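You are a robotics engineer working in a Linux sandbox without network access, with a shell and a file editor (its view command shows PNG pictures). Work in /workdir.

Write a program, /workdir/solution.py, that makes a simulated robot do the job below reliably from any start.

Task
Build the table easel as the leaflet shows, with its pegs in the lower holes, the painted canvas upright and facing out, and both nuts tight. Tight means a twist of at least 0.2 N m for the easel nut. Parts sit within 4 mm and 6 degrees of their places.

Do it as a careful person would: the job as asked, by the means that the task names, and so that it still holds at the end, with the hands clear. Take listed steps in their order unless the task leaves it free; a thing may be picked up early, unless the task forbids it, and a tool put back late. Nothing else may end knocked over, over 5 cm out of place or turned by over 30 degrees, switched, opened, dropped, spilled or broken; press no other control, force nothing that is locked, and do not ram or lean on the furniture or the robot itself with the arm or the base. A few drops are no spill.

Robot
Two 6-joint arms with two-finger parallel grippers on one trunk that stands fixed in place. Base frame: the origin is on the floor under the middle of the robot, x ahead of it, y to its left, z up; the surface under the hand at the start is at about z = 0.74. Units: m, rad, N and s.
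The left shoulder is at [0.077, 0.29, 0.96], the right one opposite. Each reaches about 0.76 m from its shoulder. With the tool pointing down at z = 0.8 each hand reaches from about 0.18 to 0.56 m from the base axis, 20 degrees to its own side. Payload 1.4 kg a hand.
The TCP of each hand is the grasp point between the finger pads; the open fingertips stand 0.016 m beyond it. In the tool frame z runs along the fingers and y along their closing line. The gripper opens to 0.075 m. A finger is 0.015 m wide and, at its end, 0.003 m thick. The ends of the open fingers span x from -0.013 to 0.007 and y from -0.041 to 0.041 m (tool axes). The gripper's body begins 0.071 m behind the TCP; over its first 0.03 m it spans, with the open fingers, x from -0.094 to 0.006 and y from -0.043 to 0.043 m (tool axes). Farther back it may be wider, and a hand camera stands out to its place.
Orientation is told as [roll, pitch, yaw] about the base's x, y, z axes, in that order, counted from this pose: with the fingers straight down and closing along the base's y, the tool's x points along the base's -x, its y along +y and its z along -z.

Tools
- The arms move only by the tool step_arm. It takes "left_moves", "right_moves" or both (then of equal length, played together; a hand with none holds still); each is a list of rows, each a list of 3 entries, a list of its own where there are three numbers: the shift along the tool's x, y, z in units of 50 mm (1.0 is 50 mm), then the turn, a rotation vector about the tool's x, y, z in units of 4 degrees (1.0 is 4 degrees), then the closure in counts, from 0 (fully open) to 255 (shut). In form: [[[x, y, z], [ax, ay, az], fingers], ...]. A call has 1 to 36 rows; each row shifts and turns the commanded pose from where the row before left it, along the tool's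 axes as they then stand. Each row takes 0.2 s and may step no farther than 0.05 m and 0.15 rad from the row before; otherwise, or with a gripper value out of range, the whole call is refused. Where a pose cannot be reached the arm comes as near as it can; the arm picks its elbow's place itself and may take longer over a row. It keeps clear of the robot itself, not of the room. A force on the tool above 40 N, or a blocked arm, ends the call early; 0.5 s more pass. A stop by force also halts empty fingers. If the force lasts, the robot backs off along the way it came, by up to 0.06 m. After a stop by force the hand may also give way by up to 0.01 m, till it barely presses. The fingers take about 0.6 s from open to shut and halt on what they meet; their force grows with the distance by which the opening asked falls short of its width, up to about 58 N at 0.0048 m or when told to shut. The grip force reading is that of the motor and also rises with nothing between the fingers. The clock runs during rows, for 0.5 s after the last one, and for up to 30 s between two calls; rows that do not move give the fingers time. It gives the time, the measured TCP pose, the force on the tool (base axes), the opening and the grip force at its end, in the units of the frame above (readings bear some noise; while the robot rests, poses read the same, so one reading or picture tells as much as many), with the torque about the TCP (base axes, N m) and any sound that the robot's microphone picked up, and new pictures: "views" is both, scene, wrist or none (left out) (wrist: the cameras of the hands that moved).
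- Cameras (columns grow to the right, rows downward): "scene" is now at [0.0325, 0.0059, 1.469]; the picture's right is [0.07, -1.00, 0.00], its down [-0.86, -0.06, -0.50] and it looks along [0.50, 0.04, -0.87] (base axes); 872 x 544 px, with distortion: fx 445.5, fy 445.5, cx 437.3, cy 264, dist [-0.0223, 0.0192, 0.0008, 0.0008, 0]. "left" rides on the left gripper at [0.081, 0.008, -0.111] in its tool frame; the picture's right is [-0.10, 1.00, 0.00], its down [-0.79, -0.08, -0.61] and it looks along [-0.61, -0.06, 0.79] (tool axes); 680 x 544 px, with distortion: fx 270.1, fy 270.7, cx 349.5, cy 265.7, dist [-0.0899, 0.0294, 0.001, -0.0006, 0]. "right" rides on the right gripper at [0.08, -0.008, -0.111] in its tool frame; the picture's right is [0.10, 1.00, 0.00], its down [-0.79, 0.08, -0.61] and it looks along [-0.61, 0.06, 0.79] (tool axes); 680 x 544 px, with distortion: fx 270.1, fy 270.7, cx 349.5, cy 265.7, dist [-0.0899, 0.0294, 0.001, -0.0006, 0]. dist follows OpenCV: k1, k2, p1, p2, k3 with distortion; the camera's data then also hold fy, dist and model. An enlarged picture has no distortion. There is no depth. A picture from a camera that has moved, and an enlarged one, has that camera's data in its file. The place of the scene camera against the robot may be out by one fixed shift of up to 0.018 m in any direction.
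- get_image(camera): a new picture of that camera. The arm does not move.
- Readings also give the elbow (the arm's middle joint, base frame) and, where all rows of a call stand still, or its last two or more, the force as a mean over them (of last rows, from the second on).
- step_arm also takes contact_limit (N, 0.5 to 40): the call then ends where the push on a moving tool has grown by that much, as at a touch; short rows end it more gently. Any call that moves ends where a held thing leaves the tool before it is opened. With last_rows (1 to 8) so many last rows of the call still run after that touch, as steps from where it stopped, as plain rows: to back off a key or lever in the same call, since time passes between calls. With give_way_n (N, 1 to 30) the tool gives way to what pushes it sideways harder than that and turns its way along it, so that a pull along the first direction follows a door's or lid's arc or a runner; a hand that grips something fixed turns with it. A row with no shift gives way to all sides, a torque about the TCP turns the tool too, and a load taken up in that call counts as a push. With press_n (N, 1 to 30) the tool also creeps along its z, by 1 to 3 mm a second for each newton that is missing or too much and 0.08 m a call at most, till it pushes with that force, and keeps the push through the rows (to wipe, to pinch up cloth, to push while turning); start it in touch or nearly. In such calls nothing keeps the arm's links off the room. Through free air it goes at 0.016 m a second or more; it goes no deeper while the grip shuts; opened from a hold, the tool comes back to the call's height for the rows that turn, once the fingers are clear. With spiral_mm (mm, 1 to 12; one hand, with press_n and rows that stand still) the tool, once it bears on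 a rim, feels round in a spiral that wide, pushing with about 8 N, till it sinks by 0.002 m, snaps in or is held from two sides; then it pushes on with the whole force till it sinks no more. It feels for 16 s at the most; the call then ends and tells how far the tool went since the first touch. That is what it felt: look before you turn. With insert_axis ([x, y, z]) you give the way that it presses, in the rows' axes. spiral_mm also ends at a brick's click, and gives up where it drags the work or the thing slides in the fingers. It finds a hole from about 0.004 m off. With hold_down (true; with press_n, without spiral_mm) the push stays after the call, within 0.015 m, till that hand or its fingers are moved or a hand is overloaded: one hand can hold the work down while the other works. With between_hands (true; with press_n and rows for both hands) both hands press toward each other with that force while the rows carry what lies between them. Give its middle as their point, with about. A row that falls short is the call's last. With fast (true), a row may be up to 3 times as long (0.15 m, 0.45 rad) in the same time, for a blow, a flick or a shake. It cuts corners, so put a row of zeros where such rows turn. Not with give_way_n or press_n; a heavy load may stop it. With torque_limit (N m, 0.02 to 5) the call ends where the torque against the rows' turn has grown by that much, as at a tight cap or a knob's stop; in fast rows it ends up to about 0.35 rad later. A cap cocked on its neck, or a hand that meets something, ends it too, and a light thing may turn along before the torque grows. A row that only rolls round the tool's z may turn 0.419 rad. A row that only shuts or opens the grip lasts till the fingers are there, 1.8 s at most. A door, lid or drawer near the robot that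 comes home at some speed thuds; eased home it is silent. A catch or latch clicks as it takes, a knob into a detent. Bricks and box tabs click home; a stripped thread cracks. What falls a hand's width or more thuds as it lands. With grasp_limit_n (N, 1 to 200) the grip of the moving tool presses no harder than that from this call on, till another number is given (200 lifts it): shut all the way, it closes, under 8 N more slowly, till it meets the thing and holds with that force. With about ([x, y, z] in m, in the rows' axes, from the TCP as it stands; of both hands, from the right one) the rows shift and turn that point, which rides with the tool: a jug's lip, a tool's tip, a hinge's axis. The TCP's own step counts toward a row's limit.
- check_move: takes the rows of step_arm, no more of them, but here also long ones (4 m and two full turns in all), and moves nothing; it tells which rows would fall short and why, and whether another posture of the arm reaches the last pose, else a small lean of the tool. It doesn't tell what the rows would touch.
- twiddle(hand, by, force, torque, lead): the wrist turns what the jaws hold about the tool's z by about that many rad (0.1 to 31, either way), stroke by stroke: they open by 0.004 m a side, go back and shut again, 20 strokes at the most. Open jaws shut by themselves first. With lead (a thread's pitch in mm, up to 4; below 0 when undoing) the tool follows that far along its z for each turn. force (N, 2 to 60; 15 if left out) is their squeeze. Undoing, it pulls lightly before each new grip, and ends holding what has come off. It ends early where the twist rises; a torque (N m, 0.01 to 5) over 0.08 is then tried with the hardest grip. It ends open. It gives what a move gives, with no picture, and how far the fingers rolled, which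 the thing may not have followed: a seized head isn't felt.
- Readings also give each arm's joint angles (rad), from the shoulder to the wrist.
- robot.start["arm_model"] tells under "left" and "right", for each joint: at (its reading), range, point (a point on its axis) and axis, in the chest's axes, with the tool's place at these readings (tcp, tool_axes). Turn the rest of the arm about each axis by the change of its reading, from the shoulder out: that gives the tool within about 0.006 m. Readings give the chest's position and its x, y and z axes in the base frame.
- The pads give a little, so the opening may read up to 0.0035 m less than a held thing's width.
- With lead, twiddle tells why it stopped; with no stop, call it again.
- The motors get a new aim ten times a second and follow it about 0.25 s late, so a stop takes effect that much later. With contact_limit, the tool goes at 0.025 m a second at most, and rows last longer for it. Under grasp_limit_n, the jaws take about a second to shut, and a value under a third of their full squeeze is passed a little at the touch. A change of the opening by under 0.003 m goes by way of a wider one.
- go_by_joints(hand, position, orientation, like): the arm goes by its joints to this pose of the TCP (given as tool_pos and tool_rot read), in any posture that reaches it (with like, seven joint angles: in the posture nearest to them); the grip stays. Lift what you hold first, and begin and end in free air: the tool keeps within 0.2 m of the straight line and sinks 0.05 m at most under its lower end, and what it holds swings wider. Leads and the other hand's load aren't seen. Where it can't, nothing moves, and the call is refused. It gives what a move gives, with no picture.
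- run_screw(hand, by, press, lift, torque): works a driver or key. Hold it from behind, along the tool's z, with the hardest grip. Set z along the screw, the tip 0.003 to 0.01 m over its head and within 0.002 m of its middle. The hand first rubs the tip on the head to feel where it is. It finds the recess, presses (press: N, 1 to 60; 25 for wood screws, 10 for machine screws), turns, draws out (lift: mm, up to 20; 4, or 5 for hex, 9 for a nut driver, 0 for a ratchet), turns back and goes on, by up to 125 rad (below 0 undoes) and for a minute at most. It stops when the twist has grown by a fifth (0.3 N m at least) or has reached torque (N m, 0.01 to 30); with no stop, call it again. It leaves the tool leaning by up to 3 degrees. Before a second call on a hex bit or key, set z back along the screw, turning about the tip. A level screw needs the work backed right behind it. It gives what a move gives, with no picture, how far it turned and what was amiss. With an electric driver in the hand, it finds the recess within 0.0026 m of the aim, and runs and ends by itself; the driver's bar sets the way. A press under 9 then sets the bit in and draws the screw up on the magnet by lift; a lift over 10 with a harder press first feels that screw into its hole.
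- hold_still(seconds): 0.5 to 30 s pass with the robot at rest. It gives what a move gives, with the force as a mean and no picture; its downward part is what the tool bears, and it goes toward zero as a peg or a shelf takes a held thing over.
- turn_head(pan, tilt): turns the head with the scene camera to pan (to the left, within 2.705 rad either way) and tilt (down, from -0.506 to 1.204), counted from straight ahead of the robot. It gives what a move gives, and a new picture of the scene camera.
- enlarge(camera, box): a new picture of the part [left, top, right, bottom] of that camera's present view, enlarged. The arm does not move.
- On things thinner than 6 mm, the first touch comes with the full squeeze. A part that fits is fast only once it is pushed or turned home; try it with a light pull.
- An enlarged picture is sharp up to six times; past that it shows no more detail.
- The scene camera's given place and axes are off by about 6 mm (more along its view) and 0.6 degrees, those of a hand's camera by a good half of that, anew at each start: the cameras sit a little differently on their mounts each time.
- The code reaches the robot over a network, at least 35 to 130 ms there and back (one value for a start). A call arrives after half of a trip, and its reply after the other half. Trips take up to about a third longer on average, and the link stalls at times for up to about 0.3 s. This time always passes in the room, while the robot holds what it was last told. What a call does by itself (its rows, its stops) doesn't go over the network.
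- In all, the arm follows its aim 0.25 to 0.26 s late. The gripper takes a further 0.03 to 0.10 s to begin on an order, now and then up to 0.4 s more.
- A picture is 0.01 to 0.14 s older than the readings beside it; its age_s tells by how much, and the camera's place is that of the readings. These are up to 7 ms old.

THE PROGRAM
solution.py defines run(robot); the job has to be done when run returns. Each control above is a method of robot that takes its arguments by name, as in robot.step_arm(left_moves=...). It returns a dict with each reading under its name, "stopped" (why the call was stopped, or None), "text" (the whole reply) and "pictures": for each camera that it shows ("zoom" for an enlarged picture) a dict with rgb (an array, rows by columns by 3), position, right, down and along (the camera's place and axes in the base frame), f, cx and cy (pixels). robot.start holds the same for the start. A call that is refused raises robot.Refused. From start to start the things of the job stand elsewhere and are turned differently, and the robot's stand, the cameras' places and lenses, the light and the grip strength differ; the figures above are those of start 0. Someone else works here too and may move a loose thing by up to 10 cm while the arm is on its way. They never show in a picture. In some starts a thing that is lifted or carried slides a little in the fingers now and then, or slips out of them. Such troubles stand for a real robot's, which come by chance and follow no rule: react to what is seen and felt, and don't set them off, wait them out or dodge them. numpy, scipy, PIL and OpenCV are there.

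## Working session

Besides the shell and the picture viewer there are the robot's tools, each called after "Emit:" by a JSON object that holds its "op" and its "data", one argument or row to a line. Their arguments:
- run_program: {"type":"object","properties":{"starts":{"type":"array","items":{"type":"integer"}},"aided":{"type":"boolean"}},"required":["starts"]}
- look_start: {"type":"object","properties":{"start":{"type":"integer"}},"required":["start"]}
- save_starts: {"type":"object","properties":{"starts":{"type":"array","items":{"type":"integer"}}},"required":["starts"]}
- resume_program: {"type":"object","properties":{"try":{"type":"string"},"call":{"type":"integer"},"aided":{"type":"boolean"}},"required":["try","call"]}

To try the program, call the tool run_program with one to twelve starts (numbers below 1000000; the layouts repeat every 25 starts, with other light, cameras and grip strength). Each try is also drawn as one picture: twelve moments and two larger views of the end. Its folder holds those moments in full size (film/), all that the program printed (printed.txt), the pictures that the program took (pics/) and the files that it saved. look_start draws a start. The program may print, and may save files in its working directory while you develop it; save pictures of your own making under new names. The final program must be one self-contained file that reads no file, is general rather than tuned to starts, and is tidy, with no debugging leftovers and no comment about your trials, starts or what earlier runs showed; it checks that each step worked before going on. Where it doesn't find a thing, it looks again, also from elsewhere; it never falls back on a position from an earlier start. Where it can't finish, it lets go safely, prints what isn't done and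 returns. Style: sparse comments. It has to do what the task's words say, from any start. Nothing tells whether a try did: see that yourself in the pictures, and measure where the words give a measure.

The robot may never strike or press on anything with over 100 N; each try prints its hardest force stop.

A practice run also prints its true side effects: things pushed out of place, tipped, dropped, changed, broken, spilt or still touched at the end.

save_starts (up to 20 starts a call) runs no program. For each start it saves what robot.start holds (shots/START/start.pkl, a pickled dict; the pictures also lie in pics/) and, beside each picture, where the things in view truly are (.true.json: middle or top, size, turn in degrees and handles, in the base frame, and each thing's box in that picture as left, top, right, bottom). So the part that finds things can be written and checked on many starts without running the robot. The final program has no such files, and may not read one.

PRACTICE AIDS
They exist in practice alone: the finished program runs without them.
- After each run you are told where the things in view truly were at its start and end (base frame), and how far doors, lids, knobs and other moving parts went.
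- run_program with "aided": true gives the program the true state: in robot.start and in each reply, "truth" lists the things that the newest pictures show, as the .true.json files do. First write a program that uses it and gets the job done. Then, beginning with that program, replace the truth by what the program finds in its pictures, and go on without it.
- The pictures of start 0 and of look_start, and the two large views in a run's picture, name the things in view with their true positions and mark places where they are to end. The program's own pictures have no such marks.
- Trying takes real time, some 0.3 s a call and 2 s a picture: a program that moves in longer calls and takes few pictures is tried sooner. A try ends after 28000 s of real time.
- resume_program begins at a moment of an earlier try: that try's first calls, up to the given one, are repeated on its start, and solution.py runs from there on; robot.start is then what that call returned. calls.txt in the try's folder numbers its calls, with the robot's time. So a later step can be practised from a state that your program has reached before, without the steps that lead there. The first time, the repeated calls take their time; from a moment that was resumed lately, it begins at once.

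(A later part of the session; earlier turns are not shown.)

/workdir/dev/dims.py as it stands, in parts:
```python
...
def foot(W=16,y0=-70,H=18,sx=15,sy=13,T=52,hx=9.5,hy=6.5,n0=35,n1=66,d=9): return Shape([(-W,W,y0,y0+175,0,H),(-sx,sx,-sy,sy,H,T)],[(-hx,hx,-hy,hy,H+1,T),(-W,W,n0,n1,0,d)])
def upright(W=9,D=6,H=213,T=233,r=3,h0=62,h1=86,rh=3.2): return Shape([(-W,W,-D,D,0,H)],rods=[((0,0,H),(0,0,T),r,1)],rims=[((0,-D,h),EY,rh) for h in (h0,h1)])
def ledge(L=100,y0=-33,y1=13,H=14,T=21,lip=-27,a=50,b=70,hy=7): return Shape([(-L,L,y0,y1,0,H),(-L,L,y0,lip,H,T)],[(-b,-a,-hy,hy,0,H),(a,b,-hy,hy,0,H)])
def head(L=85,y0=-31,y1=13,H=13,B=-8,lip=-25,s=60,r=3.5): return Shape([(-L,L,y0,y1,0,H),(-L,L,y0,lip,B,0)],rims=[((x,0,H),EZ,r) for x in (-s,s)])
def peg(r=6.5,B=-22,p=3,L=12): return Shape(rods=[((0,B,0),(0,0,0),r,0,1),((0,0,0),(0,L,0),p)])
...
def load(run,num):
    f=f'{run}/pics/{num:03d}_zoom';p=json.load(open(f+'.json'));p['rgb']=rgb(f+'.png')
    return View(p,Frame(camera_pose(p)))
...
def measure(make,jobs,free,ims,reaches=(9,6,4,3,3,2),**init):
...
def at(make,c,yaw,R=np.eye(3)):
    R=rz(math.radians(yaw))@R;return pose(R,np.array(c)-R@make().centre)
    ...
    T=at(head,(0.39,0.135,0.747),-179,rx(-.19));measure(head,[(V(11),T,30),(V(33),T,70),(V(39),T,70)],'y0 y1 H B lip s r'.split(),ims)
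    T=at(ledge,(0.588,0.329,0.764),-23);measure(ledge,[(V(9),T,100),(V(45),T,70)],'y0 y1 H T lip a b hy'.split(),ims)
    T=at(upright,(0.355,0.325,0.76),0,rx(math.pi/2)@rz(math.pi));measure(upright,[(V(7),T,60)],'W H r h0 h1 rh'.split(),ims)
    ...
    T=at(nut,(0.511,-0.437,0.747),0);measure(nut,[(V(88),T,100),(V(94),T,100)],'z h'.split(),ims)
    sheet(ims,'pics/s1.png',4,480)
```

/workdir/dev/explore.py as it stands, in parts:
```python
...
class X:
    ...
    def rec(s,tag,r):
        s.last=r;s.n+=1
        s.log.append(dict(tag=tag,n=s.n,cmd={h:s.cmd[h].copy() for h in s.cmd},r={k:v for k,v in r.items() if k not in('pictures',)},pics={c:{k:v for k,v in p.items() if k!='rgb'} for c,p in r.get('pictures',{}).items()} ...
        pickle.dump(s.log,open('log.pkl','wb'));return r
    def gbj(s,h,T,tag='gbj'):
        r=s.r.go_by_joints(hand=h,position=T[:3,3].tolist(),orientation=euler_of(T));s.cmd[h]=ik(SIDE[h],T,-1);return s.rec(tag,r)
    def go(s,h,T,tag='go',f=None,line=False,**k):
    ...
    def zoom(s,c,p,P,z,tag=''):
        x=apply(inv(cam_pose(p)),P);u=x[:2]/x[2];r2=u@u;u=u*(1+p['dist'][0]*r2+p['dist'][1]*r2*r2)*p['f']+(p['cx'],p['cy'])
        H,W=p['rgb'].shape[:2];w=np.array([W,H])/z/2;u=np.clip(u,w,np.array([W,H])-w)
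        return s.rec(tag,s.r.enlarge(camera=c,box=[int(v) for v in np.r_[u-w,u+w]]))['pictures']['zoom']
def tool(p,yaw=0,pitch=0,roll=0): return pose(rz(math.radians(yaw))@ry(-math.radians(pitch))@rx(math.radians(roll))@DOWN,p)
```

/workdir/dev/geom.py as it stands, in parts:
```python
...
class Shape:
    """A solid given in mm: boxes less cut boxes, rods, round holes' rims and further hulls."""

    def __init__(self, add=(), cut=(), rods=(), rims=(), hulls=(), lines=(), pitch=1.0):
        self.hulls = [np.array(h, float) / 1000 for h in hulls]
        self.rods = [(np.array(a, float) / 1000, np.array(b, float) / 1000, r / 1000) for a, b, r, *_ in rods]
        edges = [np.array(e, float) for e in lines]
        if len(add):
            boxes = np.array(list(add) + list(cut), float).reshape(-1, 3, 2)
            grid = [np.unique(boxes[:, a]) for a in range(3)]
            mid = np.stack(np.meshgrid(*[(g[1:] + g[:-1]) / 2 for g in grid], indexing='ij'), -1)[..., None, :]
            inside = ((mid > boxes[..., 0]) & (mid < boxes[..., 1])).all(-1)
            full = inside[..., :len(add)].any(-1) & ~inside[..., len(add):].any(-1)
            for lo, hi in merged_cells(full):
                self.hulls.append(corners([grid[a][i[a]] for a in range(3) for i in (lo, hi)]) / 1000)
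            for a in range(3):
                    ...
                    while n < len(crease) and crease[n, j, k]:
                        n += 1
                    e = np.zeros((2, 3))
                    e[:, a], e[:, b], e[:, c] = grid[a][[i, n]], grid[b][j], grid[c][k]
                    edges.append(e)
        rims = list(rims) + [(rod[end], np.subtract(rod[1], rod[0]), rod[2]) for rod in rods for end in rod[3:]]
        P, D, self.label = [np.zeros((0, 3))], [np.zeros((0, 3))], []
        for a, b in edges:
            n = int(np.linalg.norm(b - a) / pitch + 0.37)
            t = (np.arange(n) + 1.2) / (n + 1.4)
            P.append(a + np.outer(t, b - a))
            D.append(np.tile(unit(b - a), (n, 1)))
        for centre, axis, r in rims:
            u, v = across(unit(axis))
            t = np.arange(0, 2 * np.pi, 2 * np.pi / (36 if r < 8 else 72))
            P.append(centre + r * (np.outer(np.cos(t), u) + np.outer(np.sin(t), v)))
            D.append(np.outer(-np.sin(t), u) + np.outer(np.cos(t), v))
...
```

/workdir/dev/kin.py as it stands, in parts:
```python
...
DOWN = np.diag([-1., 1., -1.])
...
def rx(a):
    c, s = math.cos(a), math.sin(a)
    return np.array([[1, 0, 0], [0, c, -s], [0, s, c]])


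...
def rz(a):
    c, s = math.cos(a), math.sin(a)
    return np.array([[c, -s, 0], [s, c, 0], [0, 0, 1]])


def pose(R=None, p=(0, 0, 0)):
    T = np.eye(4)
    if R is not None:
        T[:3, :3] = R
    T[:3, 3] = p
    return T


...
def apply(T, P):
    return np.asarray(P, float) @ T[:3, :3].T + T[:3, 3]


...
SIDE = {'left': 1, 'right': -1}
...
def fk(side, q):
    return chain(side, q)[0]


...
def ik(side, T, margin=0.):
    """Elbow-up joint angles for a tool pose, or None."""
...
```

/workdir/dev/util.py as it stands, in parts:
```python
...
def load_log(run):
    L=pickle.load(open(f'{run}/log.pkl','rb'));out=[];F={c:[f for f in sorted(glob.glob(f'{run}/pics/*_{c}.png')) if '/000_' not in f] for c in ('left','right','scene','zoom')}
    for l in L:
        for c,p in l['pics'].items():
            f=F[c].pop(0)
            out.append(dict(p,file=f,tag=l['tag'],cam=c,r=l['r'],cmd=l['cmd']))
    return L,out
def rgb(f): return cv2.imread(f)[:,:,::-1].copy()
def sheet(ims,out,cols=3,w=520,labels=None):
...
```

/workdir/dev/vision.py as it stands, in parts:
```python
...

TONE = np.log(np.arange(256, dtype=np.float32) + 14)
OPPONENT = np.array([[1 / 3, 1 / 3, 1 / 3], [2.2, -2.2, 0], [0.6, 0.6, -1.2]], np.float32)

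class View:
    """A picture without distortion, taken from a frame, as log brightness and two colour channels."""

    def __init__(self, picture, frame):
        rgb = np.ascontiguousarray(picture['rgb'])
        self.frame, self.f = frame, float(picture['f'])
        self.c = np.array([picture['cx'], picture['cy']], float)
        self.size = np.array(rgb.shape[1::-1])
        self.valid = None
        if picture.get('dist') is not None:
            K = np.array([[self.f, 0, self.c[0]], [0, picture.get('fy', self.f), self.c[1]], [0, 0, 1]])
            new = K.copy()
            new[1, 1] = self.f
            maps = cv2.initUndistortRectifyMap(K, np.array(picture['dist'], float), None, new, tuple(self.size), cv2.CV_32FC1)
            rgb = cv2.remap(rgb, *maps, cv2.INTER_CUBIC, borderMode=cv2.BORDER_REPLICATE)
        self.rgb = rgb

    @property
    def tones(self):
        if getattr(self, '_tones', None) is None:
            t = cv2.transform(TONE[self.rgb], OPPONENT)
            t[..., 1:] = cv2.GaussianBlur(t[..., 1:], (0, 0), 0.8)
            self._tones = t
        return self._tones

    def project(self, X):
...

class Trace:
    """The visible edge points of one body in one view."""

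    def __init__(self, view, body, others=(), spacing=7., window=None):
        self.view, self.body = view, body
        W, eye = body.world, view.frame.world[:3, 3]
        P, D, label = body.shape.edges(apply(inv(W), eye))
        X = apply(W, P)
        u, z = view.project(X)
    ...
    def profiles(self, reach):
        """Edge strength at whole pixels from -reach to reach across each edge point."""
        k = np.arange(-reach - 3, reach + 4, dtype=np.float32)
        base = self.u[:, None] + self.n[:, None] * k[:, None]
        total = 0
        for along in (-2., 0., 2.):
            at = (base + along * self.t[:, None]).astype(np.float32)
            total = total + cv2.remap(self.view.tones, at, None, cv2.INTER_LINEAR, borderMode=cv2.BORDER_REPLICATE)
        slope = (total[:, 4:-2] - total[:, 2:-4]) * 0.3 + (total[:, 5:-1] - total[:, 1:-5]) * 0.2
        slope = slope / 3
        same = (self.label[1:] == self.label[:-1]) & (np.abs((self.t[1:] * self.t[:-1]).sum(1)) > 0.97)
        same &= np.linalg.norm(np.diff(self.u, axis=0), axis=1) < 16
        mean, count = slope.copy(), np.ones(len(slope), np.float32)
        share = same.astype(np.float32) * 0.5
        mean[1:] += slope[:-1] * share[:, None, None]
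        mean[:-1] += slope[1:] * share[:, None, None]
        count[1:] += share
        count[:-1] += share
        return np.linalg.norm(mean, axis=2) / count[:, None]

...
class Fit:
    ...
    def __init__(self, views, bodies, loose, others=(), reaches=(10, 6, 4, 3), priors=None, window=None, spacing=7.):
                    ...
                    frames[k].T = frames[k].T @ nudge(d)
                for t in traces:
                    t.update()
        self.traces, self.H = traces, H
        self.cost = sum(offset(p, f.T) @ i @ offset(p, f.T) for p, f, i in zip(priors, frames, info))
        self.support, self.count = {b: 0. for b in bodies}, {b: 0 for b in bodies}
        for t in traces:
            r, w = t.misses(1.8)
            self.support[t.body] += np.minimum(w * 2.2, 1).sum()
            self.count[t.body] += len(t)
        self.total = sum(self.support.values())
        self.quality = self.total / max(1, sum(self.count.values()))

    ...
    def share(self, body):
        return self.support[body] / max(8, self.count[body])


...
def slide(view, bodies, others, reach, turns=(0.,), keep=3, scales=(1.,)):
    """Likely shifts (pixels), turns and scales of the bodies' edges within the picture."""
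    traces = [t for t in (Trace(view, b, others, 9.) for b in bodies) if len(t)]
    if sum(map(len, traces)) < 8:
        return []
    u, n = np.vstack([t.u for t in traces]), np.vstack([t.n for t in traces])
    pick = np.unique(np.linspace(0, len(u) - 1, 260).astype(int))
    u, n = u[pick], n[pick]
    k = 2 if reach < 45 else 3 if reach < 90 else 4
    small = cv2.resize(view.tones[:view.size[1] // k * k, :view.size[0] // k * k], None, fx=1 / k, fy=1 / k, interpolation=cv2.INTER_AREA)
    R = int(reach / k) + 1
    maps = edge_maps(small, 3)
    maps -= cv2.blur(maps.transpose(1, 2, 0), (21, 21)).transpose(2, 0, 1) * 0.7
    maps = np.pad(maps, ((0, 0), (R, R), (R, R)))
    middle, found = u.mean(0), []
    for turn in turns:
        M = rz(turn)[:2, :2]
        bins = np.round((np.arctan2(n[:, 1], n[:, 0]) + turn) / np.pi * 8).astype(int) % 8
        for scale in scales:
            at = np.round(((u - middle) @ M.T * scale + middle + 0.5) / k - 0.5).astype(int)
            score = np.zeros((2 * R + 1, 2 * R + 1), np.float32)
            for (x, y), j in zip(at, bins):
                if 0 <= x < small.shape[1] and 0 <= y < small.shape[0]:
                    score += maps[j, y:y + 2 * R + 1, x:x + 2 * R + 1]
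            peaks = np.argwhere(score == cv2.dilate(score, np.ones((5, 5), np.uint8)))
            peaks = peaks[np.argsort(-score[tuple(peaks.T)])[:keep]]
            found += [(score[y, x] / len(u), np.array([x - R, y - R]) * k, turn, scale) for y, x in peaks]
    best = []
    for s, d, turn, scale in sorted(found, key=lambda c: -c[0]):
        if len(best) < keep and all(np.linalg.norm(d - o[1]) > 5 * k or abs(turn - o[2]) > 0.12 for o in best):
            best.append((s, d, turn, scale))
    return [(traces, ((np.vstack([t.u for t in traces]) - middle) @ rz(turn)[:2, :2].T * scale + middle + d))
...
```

View /workdir/pics/s1.png

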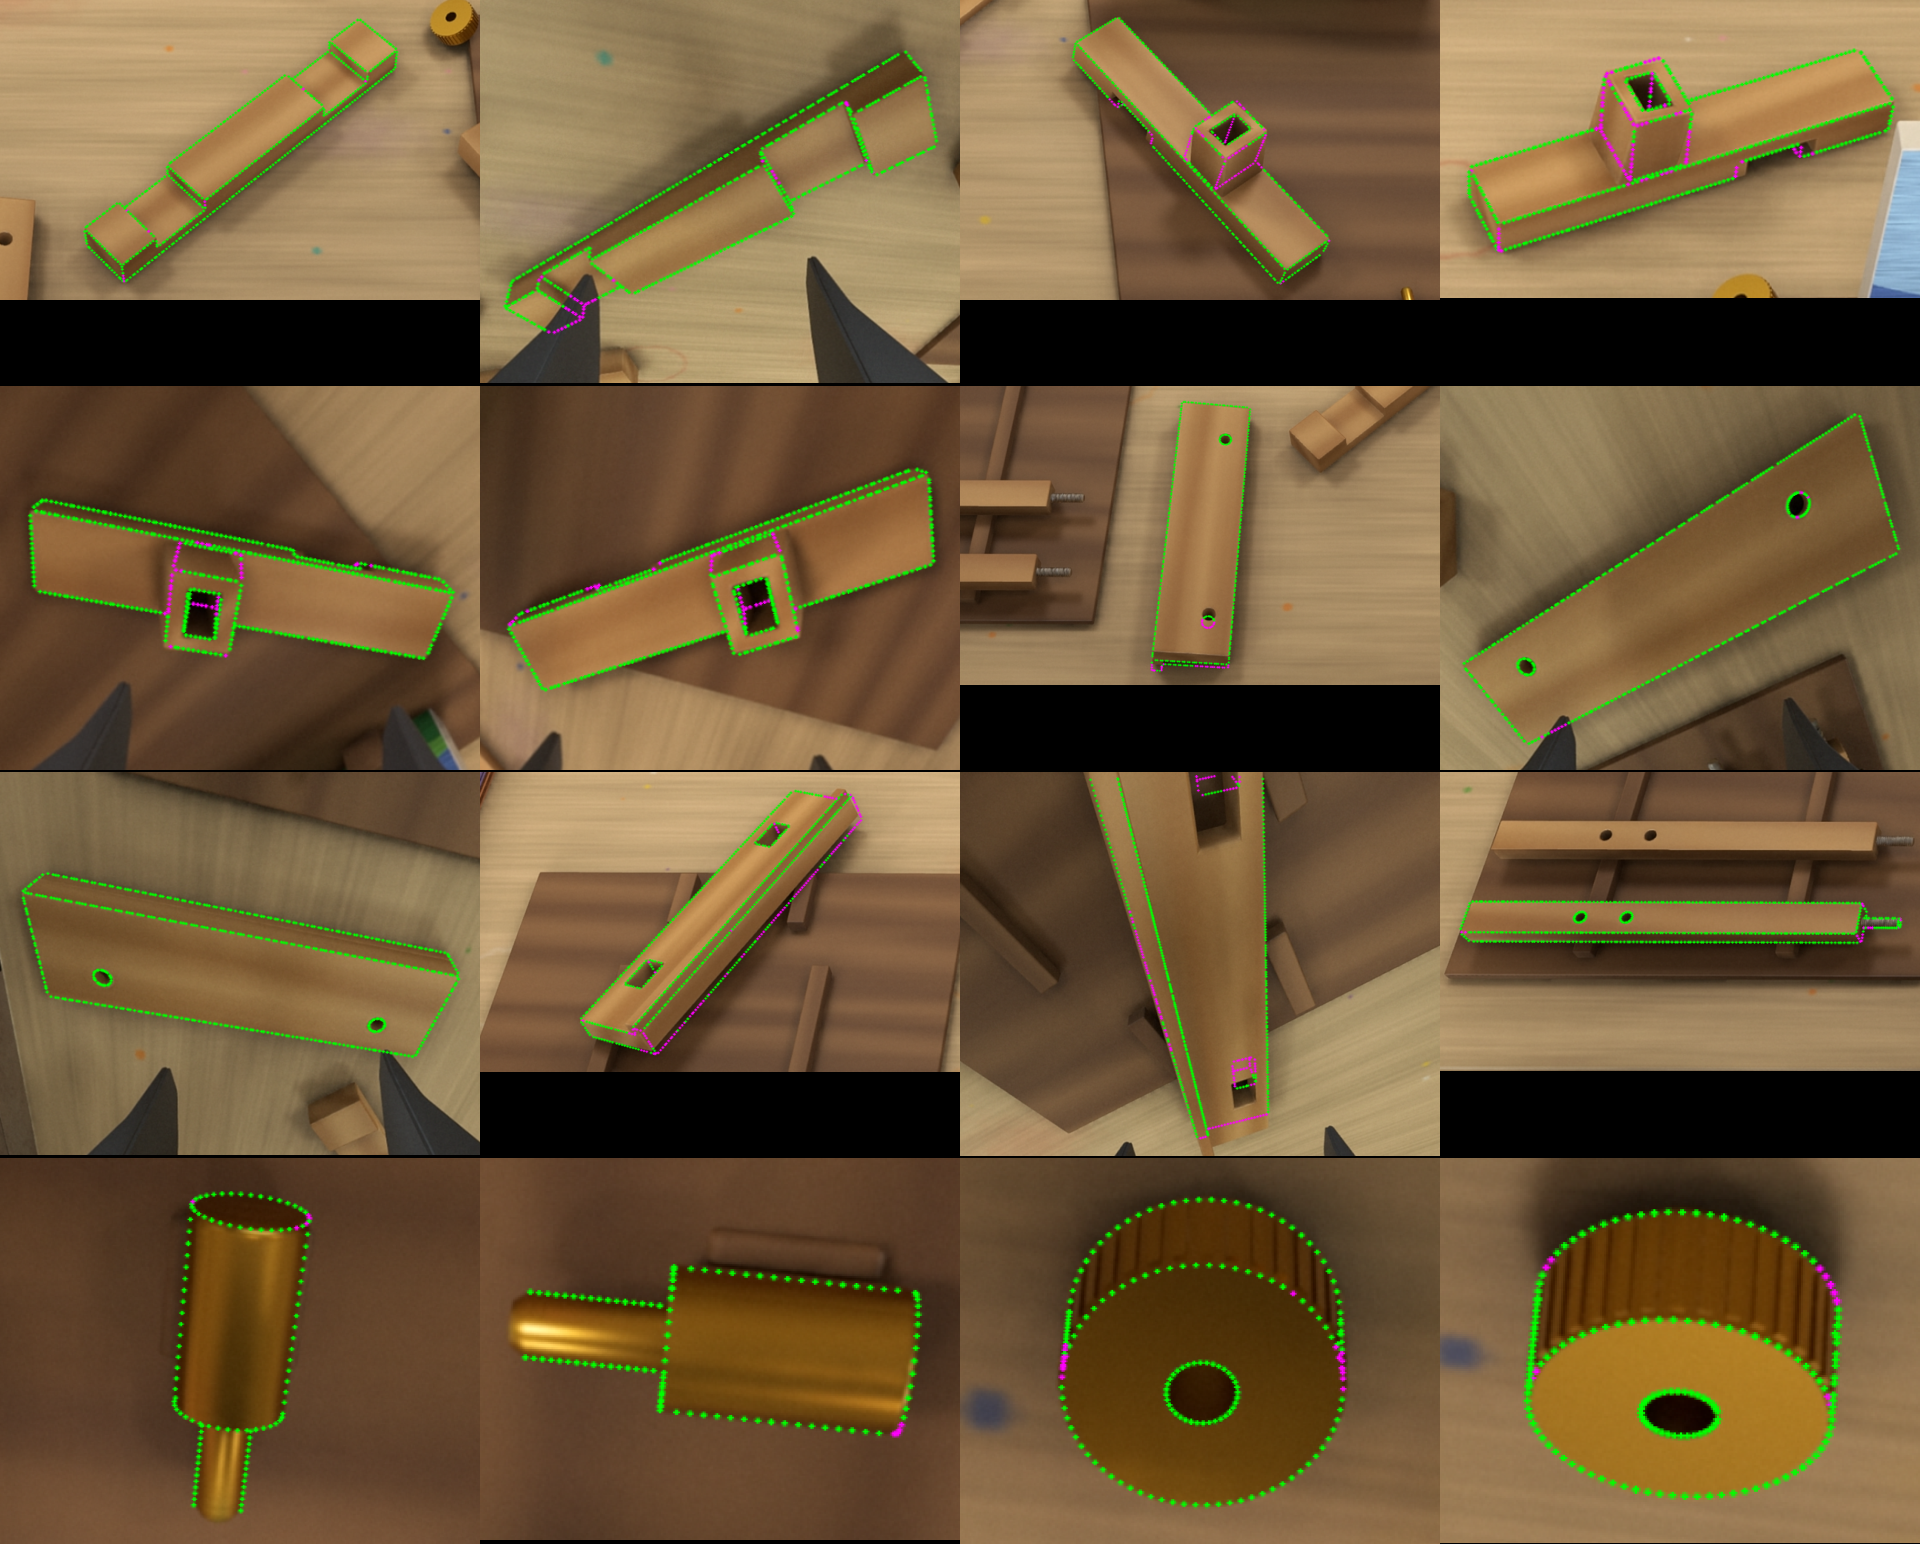

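```bash
cd /workdir; python3 - <<'E'
s=open('dev/vision.py').read()
s=s.replace('''        self.rgb = rgb

    @property
    def tones(self):
        if getattr(self, '_tones', None) is None:
            t = cv2.transform(TONE[self.rgb], OPPONENT)
            t[..., 1:] = cv2.GaussianBlur(t[..., 1:], (0, 0), 0.8)
            self._tones = t
        return self._tones
''','''        self.rgb = rgb
        self.light = rgb.astype(np.float32) + 14

    def tones(self, shrink=1):
        w, h = self.size // shrink
        small = cv2.resize(self.light[:h * shrink, :w * shrink], (w, h), interpolation=cv2.INTER_AREA)
        return cv2.transform(np.log(small), OPPONENT)
''')
s=s.replace("TONE = np.log(np.arange(256, dtype=np.float32) + 14)\n","").replace("        self.valid = None\n","")
s=s.replace("taken from a frame, as log brightness and two colour channels.","taken from a frame.")
s=s.replace("cv2.remap(self.view.tones,","cv2.remap(self.view.light,")
s=s.replace("        slope = slope / 3\n","        slope = (slope / total.mean(1, keepdims=True)) @ OPPONENT.T\n")
s=s.replace("    small = cv2.resize(view.tones[:view.size[1] // k * k, :view.size[0] // k * k], None, fx=1 / k, fy=1 / k, interpolation=cv2.INTER_AREA)\n","    small = view.tones(k)\n")
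# balance directions
s=s.replace("    k = 2 if reach","    share = rarity(n)\n    k = 2 if reach")
s=s.replace("for (x, y), j in zip(at, bins):","for (x, y), j, w in zip(at, bins, share):").replace("score += maps[j, y:y + 2 * R + 1, x:x + 2 * R + 1]","score += w * maps[j, y:y + 2 * R + 1, x:x + 2 * R + 1]")
s=s.replace('''class Trace:''','''def rarity(normals):
    """Weights, 1 on average, that favour the edges whose direction few others share."""
    w = (((normals @ normals.T) ** 8).mean(1) + 0.04) ** -0.7
    return (w / w.mean()).astype(np.float32)


class Trace:''')
s=s.replace("self.support[t.body] += np.minimum(w * 2.2, 1).sum()","self.support[t.body] += np.minimum(w * 2.2, 1) @ rarity(t.n)")
open('dev/vision.py','w').write(s)
s=open('dev/dims.py').read()
s=s.replace("H=13,B=-8,lip=-25","H=10,B=-11,lip=-25").replace("y0=-31,y1=13,","y0=-30,y1=14,").replace("y0=-33,y1=13,H=14,T=21,lip=-27","y0=-33,y1=13,H=13,T=21,lip=-27")
s=s.replace("    sheet(ims,'pics/s1.png',4,480)","    sheet([ims[i] for i in (2,6,9,10)],'pics/s1.png',2,700)")
s=s.replace("T=at(ledge,(0.588,0.329,0.764),-23)","T=at(ledge,(0.588,0.329,0.764),-23,rx(-.25))")
open('dev/dims.py','w').write(s)
E
python3 dev/dims.py
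```

```text
rail W=14.92(0.05) H=17.41(0.16) a=43.47(0.07) b=76.94(0.09) d=8.46(0.12) [0.97 0.9 ]
foot W=15.85(0.03) y0=-69.25(0.16) H=17.27(0.16) sx=14.70(0.06) sy=12.25(0.07) T=50.19(0.39) hx=9.20(0.09) hy=6.14(0.05) n0=36.03(0.58) n1=65.05(0.47) d=9.12(0.18) [0.79 0.78 0.88 0.88]
head y0=-29.76(0.08) y1=14.03(0.06) H=12.68(0.94) B=-7.71(0.99) lip=-26.04(0.53) s=60.20(0.06) r=3.77(0.04) [0.69 0.96 1.  ]
ledge y0=-32.54(0.12) y1=13.69(0.06) H=12.53(0.15) T=20.07(0.13) lip=-25.28(0.10) a=50.09(0.14) b=69.97(0.16) hy=6.61(0.04) [0.9  0.93]
upright W=8.97(0.08) H=212.31(0.25) r=2.58(0.12) h0=62.06(0.32) h1=86.96(0.37) rh=3.21(0.07) [0.93]
peg B=-22.24(0.13) p=2.98(0.02) L=13.33(0.14) [0.94 0.97]
nut z=4.15(0.07) h=3.33(0.03) [0.93 0.94]
```

View /workdir/pics/s1.png

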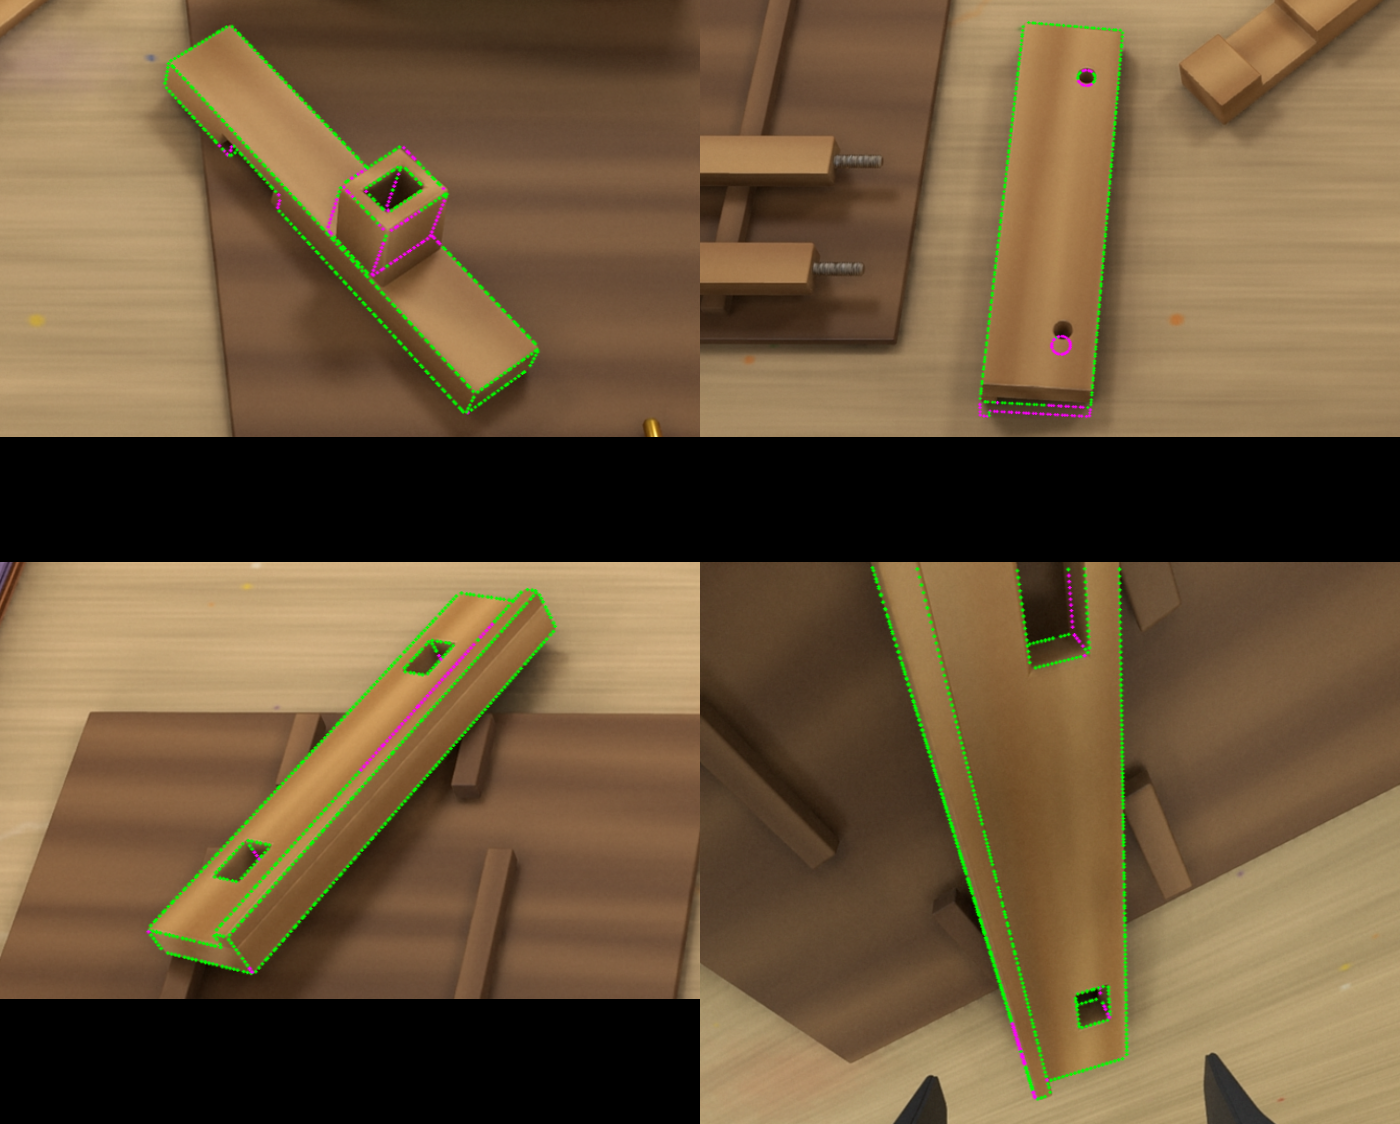

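```bash
cd /workdir; python3 - <<'E'
import sys;sys.path.insert(0,'dev')
from dims import *
V=lambda n:load('runs/006_start1',n);ims=[]
T=at(foot,(0.448,-0.174,0.772),-55);T1=at(foot,(0.68,-0.095,0.766),-158)
for init in (dict(sx=15,sy=13,y0=-70),dict(sx=15,sy=12,y0=-65,n0=40,n1=71),dict(sx=15.5,sy=13,y0=-67,n0=37,n1=68),dict(sx=15,sy=12,y0=-72,n0=33,n1=64)):
    measure(foot,[(V(5),T,100),(V(6),T1,100),(V(58),T,70),(V(70),T,70)],'W y0 H sx sy T hx hy n0 n1 d'.split(),ims,reaches=(12,9,6,4,3,3,2),**init)
a=V(5).rgb;b=V(6).rgb;c=V(11).rgb
sheet([a[170:420,330:620],b[150:400,330:700],c[380:545,360:560]],'pics/s1.png',3,500)
E
```

```text
foot W=15.84(0.03) y0=-69.34(0.16) H=17.31(0.16) sx=14.68(0.06) sy=12.04(0.07) T=50.33(0.39) hx=9.17(0.09) hy=6.12(0.05) n0=35.67(0.61) n1=64.62(0.41) d=9.15(0.19) [0.79 0.78 0.87 0.87]
foot W=15.83(0.03) y0=-68.55(0.18) H=17.25(0.16) sx=14.67(0.06) sy=12.45(0.06) T=50.52(0.40) hx=9.18(0.09) hy=6.09(0.07) n0=40.73(0.26) n1=65.44(0.45) d=9.09(0.19) [0.77 0.77 0.87 0.88]
foot W=15.76(0.03) y0=-68.17(0.16) H=17.44(0.17) sx=14.64(0.06) sy=12.53(0.06) T=51.18(0.41) hx=9.19(0.10) hy=6.23(0.08) n0=36.50(0.59) n1=66.05(0.46) d=9.19(0.19) [0.76 0.75 0.88 0.72]
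foot W=15.85(0.03) y0=-69.51(0.16) H=17.25(0.15) sx=14.68(0.06) sy=11.87(0.06) T=49.97(0.37) hx=9.18(0.08) hy=6.13(0.05) n0=39.88(0.24) n1=64.47(0.38) d=9.13(0.19) [0.82 0.81 0.85 0.88]
```

View /workdir/pics/s1.png

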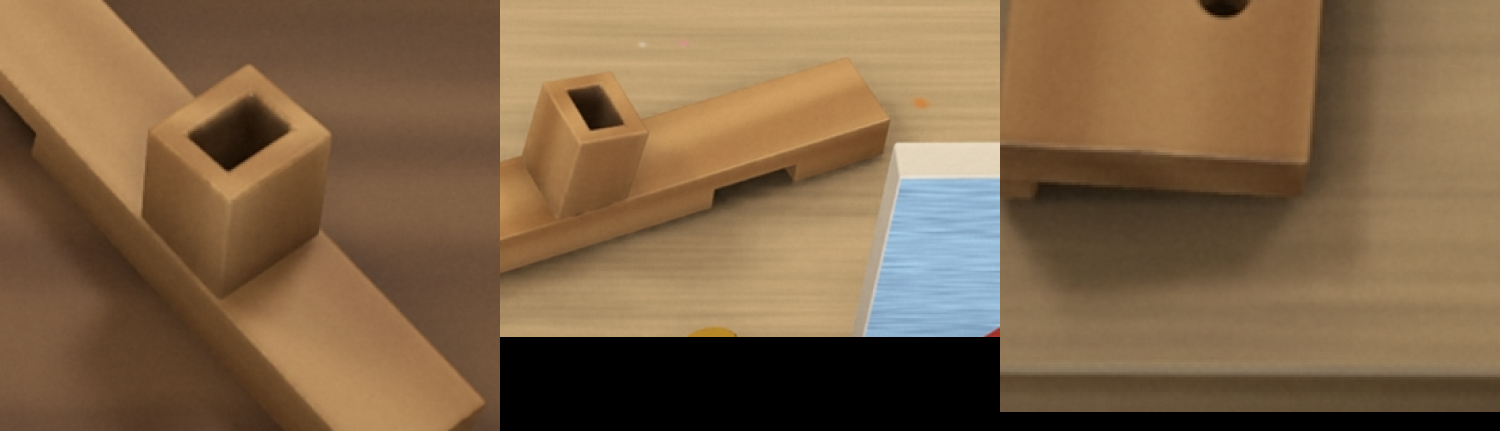

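```bash
cd /workdir; python3 - <<'E'
s=open('dev/geom.py').read()
s=s.replace("lines=(), pitch=1.0):","lines=(), parts=()):").replace("np.linalg.norm(b - a) / pitch + 0.37","np.linalg.norm(b - a) + 0.37")
s=s.replace("        edges = [np.array(e, float) for e in lines]\n","""        self.lines = edges = [np.array(e, float) for e in lines]
        for T, part in parts:
            self.hulls += [apply(T, h) for h in part.hulls]
            edges += [apply(T, e / 1000) * 1000 for e in part.lines]
""")
open('dev/geom.py','w').write(s)
s=open('dev/dims.py').read()
import re
s=re.sub(r"def foot.*\n","""def foot(W=16,y0=-65,H=18,sx=15,sy=12,T=32,hx=9.5,hy=6.5,n0=40,n1=71,d=9,lean=8):
    R=pose(rx(-math.radians(lean)),(0,0,H/1000));k=sy/math.cos(math.radians(lean))
    return Shape([(-W,W,y0,y0+175,0,H)],[(-W,W,n0,n1,0,d)],parts=[(R,Shape([(-sx,sx,-sy,sy,-6,T)],[(-hx,hx,-hy,hy,-6,T)]))],lines=[((-sx,y,H),(sx,y,H)) for y in (-k,k)])
""",s)
open('dev/dims.py','w').write(s)
E
python3 - <<'E'
import sys;sys.path.insert(0,'/workdir/dev')
from dims import *
V=lambda n:load('/workdir/runs/006_start1',n)
T=at(foot,(0.448,-0.174,0.772),-55);T1=at(foot,(0.68,-0.095,0.766),-158)
for init in (dict(lean=6),dict(lean=10),dict(lean=8,n0=42,n1=73)):
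    ims=[]
    measure(foot,[(V(5),T,100),(V(6),T1,100),(V(58),T,70),(V(70),T,70),(V(64),T,120)],'W y0 H sx sy T hx hy n0 n1 d lean'.split(),ims,reaches=(12,9,6,4,3,3,2),**init)
sheet([ims[i] for i in (0,1,4)],'/workdir/pics/s1.png',3,500)
E
```

```text
foot W=15.89(0.03) y0=-64.05(0.11) H=17.07(0.12) sx=14.77(0.04) sy=12.64(0.04) T=32.84(0.17) hx=9.42(0.06) hy=6.25(0.04) n0=41.51(0.83) n1=70.74(0.53) d=9.02(0.17) lean=9.70(0.19) [0.93 0.91 0.89 0.92 0.81]
foot W=15.89(0.03) y0=-64.05(0.11) H=17.07(0.12) sx=14.77(0.04) sy=12.65(0.04) T=32.85(0.17) hx=9.42(0.06) hy=6.25(0.04) n0=41.02(0.49) n1=69.81(0.48) d=9.03(0.18) lean=9.71(0.19) [0.92 0.91 0.88 0.91 0.82]
foot W=15.89(0.03) y0=-64.05(0.11) H=17.07(0.12) sx=14.77(0.04) sy=12.65(0.04) T=32.86(0.17) hx=9.43(0.06) hy=6.25(0.04) n0=45.25(0.21) n1=76.41(0.21) d=9.04(0.16) lean=9.72(0.19) [0.94 0.93 0.9  0.93 0.82]
```

View /workdir/pics/s1.png

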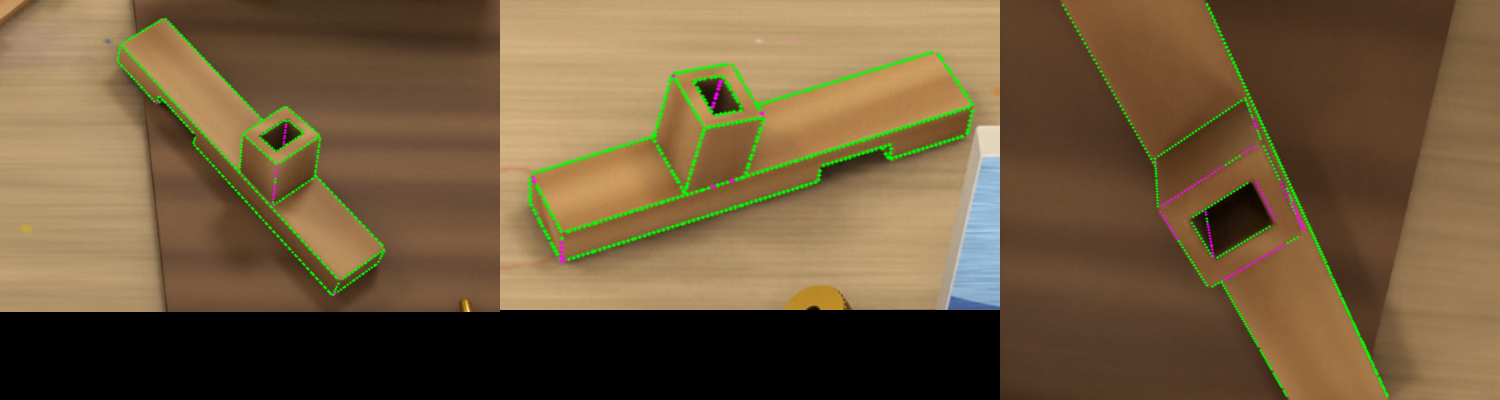

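```bash
cd /workdir
cat > solution.py <<'E'
import sys;sys.path.insert(0,'/workdir/dev')
from explore import *
def run(robot):
    x=X(robot)
    park={'left':tool((0.15,0.55,0.95),60),'right':tool((0.15,-0.55,0.95),-60)}
    for h in SIDE:x.gbj(h,park[h])
    p=x.rec('head',robot.turn_head(pan=0,tilt=0.95))['pictures']['scene']
    for P in [(0.48,-0.27,0.74),(0.5,0.325,0.74),(0.52,0,0.74)]: x.zoom('scene',p,P,2.3*p['f']/364*364/p['f'],'board')
    rng=np.random.default_rng(1)
    for h,s in SIDE.items():
        n=0
        while n<22:
            P=rng.uniform((0.3,-0.1,0.9),(0.6,0.45,1.02))*(1,s,1)
            T=tool(P,rng.uniform(-130,130),rng.uniform(-25,50),rng.uniform(-25,25))
            q=ik(s,T,0.05);C=T@x.mount[h]
            if q is None or C[2,2]>-0.5 or (P[2]<0.96 and P[1]<-0.05 and P[0]>0.45): continue
            hit=C[:3,3]+C[:3,2]*(0.74-C[2,3])/C[2,2]
            if not(0.35<hit[0]<0.7 and abs(hit[1])<0.45): continue
            low=min(fk(s,x.cmd[h]+(q-x.cmd[h])*t)[2,3] for t in np.linspace(0,1,12))
            if low<0.895: continue
            x.go(h,T,'cal',views='wrist');n+=1
            if n%11==0:
                for sg in (1,-1):
                    x.go(h,fk(s,q+sg*0.045),'away');x.go(h,T,'rev',views='wrist')
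        x.go(h,tool((0.35,0.3*s,1.0),0,10));x.go(h,park[h])
    x.go('right',tool((0.35,-0.3,1.0),0,10))
    for f,T in [(0,pose(np.array([[1,0,0],[0,0,1],[0,-1,0]]),(0.40,0.08,1.02))@pose(rz(0))),(0,pose(rx(math.pi/2)@DOWN,(0.40,0.08,1.02))),(0,tool((0.38,0.08,1.02),90,90)),(255,tool((0.38,0.08,1.02),90,90))]:
        if x.go('right',T,'gr',f=f) is None: continue
        x.go('right',T,'gr');x.go('right',T,'gr',views='wrist')
        x.zoom('scene',p,apply(T,(0,0,-0.07)),3,'grip')
E
```

```text
(no output)
```

Emit:
{"op": "run_program", "data": {
  "starts": [1,2,5]
}}

```text
start 1: the program ran to its end; ended at 233 s after 87 calls; force stops 0; side effects: none; picture: runs/007_start1/film.png
truly, at the start (base frame, m): easel cross rail middle [0.513, 0.002, 0.749], turned 133.0 degrees; easel foot middle [0.448, -0.174, 0.772], turned -55.0 degrees; easel upright middle [0.355, 0.325, 0.76], turned 0.0 degrees; ledge peg middle [0.344, -0.276, 0.752], turned -89.0 degrees; easel foot middle [0.68, -0.095, 0.766], turned -158.0 degrees; easel upright middle [0.405, 0.325, 0.76], turned 0.0 degrees; ledge peg middle [0.345, -0.331, 0.752], turned -89.0 degrees; easel ledge middle [0.588, 0.329, 0.764], turned -23.0 degrees; painted canvas middle [0.575, -0.243, 0.81], turned -89.0 degrees; easel head rail middle [0.39, 0.135, 0.747], turned -179.0 degrees; easel nut middle [0.511, -0.437, 0.747], turned -73.0 degrees; easel nut middle [0.595, -0.115, 0.75], turned -139.0 degrees; canvas board middle [0.457, -0.245, 0.758], turned -89.0 degrees; upright board middle [0.48, 0.325, 0.747], turned -90.0 degrees
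truly, at the end (base frame, m): easel cross rail middle [0.513, 0.002, 0.749], turned 133.0 degrees; easel foot middle [0.448, -0.174, 0.772], turned -55.0 degrees; easel upright middle [0.355, 0.325, 0.76], turned 0.0 degrees; ledge peg middle [0.344, -0.276, 0.752], turned -89.0 degrees; easel foot middle [0.68, -0.095, 0.766], turned -158.0 degrees; easel upright middle [0.405, 0.325, 0.76], turned 0.0 degrees; ledge peg middle [0.345, -0.331, 0.752], turned -89.0 degrees; easel ledge middle [0.588, 0.329, 0.764], turned -23.0 degrees; painted canvas middle [0.575, -0.243, 0.81], turned -89.0 degrees; easel head rail middle [0.39, 0.135, 0.747], turned -179.0 degrees; easel nut middle [0.595, -0.115, 0.75], turned -139.0 degrees; upright board middle [0.48, 0.325, 0.747], turned -90.0 degrees; canvas board middle [0.457, -0.245, 0.758], turned -89.0 degrees

start 2: the program ran to its end; ended at 235 s after 87 calls; force stops 0; side effects: none; picture: runs/007_start2/film.png
truly, at the start (base frame, m): easel cross rail middle [0.441, 0.044, 0.749], turned 9.0 degrees; easel foot middle [0.535, -0.077, 0.766], turned 68.0 degrees; easel upright middle [0.358, 0.288, 0.76], turned 4.0 degrees; ledge peg middle [0.36, -0.295, 0.752], turned -87.0 degrees; easel foot middle [0.539, -0.387, 0.771], turned -176.0 degrees; easel upright middle [0.408, 0.291, 0.76], turned 4.0 degrees; ledge peg middle [0.363, -0.35, 0.752], turned -87.0 degrees; easel ledge middle [0.543, 0.408, 0.756], turned 167.0 degrees; painted canvas middle [0.589, -0.253, 0.81], turned -87.0 degrees; easel head rail middle [0.633, 0.219, 0.754], turned 166.0 degrees; easel nut middle [0.406, -0.063, 0.747], turned -17.0 degrees; easel nut middle [0.683, -0.228, 0.747], turned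 168.0 degrees; canvas board middle [0.472, -0.259, 0.758], turned -87.0 degrees; upright board middle [0.483, 0.297, 0.747], turned -86.0 degrees
truly, at the end (base frame, m): easel cross rail middle [0.441, 0.044, 0.749], turned 9.0 degrees; easel foot middle [0.535, -0.077, 0.766], turned 68.0 degrees; easel upright middle [0.358, 0.288, 0.76], turned 4.0 degrees; ledge peg middle [0.36, -0.295, 0.752], turned -87.0 degrees; easel foot middle [0.539, -0.387, 0.771], turned -176.0 degrees; easel upright middle [0.408, 0.291, 0.76], turned 4.0 degrees; ledge peg middle [0.363, -0.35, 0.752], turned -87.0 degrees; easel ledge middle [0.543, 0.408, 0.756], turned 167.0 degrees; painted canvas middle [0.589, -0.253, 0.81], turned -87.0 degrees; easel head rail middle [0.633, 0.219, 0.754], turned 166.0 degrees; easel nut middle [0.406, -0.063, 0.747], turned -17.0 degrees; upright board middle [0.483, 0.297, 0.747], turned -86.0 degrees

start 5: the program ran to its end; ended at 234 s after 87 calls; force stops 0; side effects: none; picture: runs/007_start5/film.png
truly, at the start (base frame, m): easel cross rail middle [0.496, 0.03, 0.749], turned 90.0 degrees; easel foot middle [0.317, 0.004, 0.766], turned 164.0 degrees; easel upright middle [0.328, 0.307, 0.76], turned -2.0 degrees; ledge peg middle [0.317, -0.274, 0.752], turned -90.0 degrees; easel foot middle [0.375, -0.195, 0.772], turned 70.0 degrees; easel upright middle [0.378, 0.306, 0.76], turned -2.0 degrees; ledge peg middle [0.317, -0.329, 0.752], turned -90.0 degrees; easel ledge middle [0.576, 0.379, 0.76], turned -170.0 degrees; painted canvas middle [0.548, -0.245, 0.81], turned -90.0 degrees; easel head rail middle [0.576, 0.123, 0.751], turned 87.0 degrees; easel nut middle [0.435, 0.047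, 0.747], turned 119.0 degrees; easel nut middle [0.274, -0.394, 0.747], turned -92.0 degrees; canvas board middle [0.43, -0.245, 0.758], turned -90.0 degrees; upright board middle [0.453, 0.303, 0.747], turned -92.0 degrees
truly, at the end (base frame, m): easel cross rail middle [0.496, 0.03, 0.749], turned 90.0 degrees; easel foot middle [0.317, 0.004, 0.766], turned 164.0 degrees; easel upright middle [0.328, 0.307, 0.76], turned -2.0 degrees; ledge peg middle [0.317, -0.274, 0.752], turned -90.0 degrees; easel foot middle [0.375, -0.195, 0.772], turned 70.0 degrees; easel upright middle [0.378, 0.306, 0.76], turned -2.0 degrees; ledge peg middle [0.317, -0.329, 0.752], turned -90.0 degrees; easel ledge middle [0.576, 0.379, 0.76], turned -170.0 degrees; painted canvas middle [0.548, -0.245, 0.81], turned -90.0 degrees; easel head rail middle [0.576, 0.123, 0.751], turned 87.0 degrees; easel nut middle [0.435, 0.047, 0.747], turned 119.0 degrees; easel nut middle [0.274, -0.394, 0.747], turned -92.0 degrees; upright board middle [0.453, 0.303, 0.747], turned -92.0 degrees; canvas board middle [0.43, -0.245, 0.758], turned -90.0 degrees; table easel leaflet middle [0.79, 0.025, 0.873], turned -92.0 degrees
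```

```bash
cd /workdir; python3 -c "
import sys;sys.path.insert(0,'dev')
from util import *
L,P=load_log('runs/007_start1')
Z=[p for p in P if p['tag']=='grip'];G=[p for p in P if p['tag']=='gr']
print([p['file'] for p in Z+G])
sheet([p['file'] for p in Z]+[G[0]['file'],G[-1]['file']],'pics/s1.png',3,560)
"
```

```text
['runs/007_start1/pics/101_zoom.png', 'runs/007_start1/pics/105_zoom.png', 'runs/007_start1/pics/110_zoom.png', 'runs/007_start1/pics/114_zoom.png', 'runs/007_start1/pics/099_right.png', 'runs/007_start1/pics/104_right.png', 'runs/007_start1/pics/109_right.png', 'runs/007_start1/pics/113_right.png']
```

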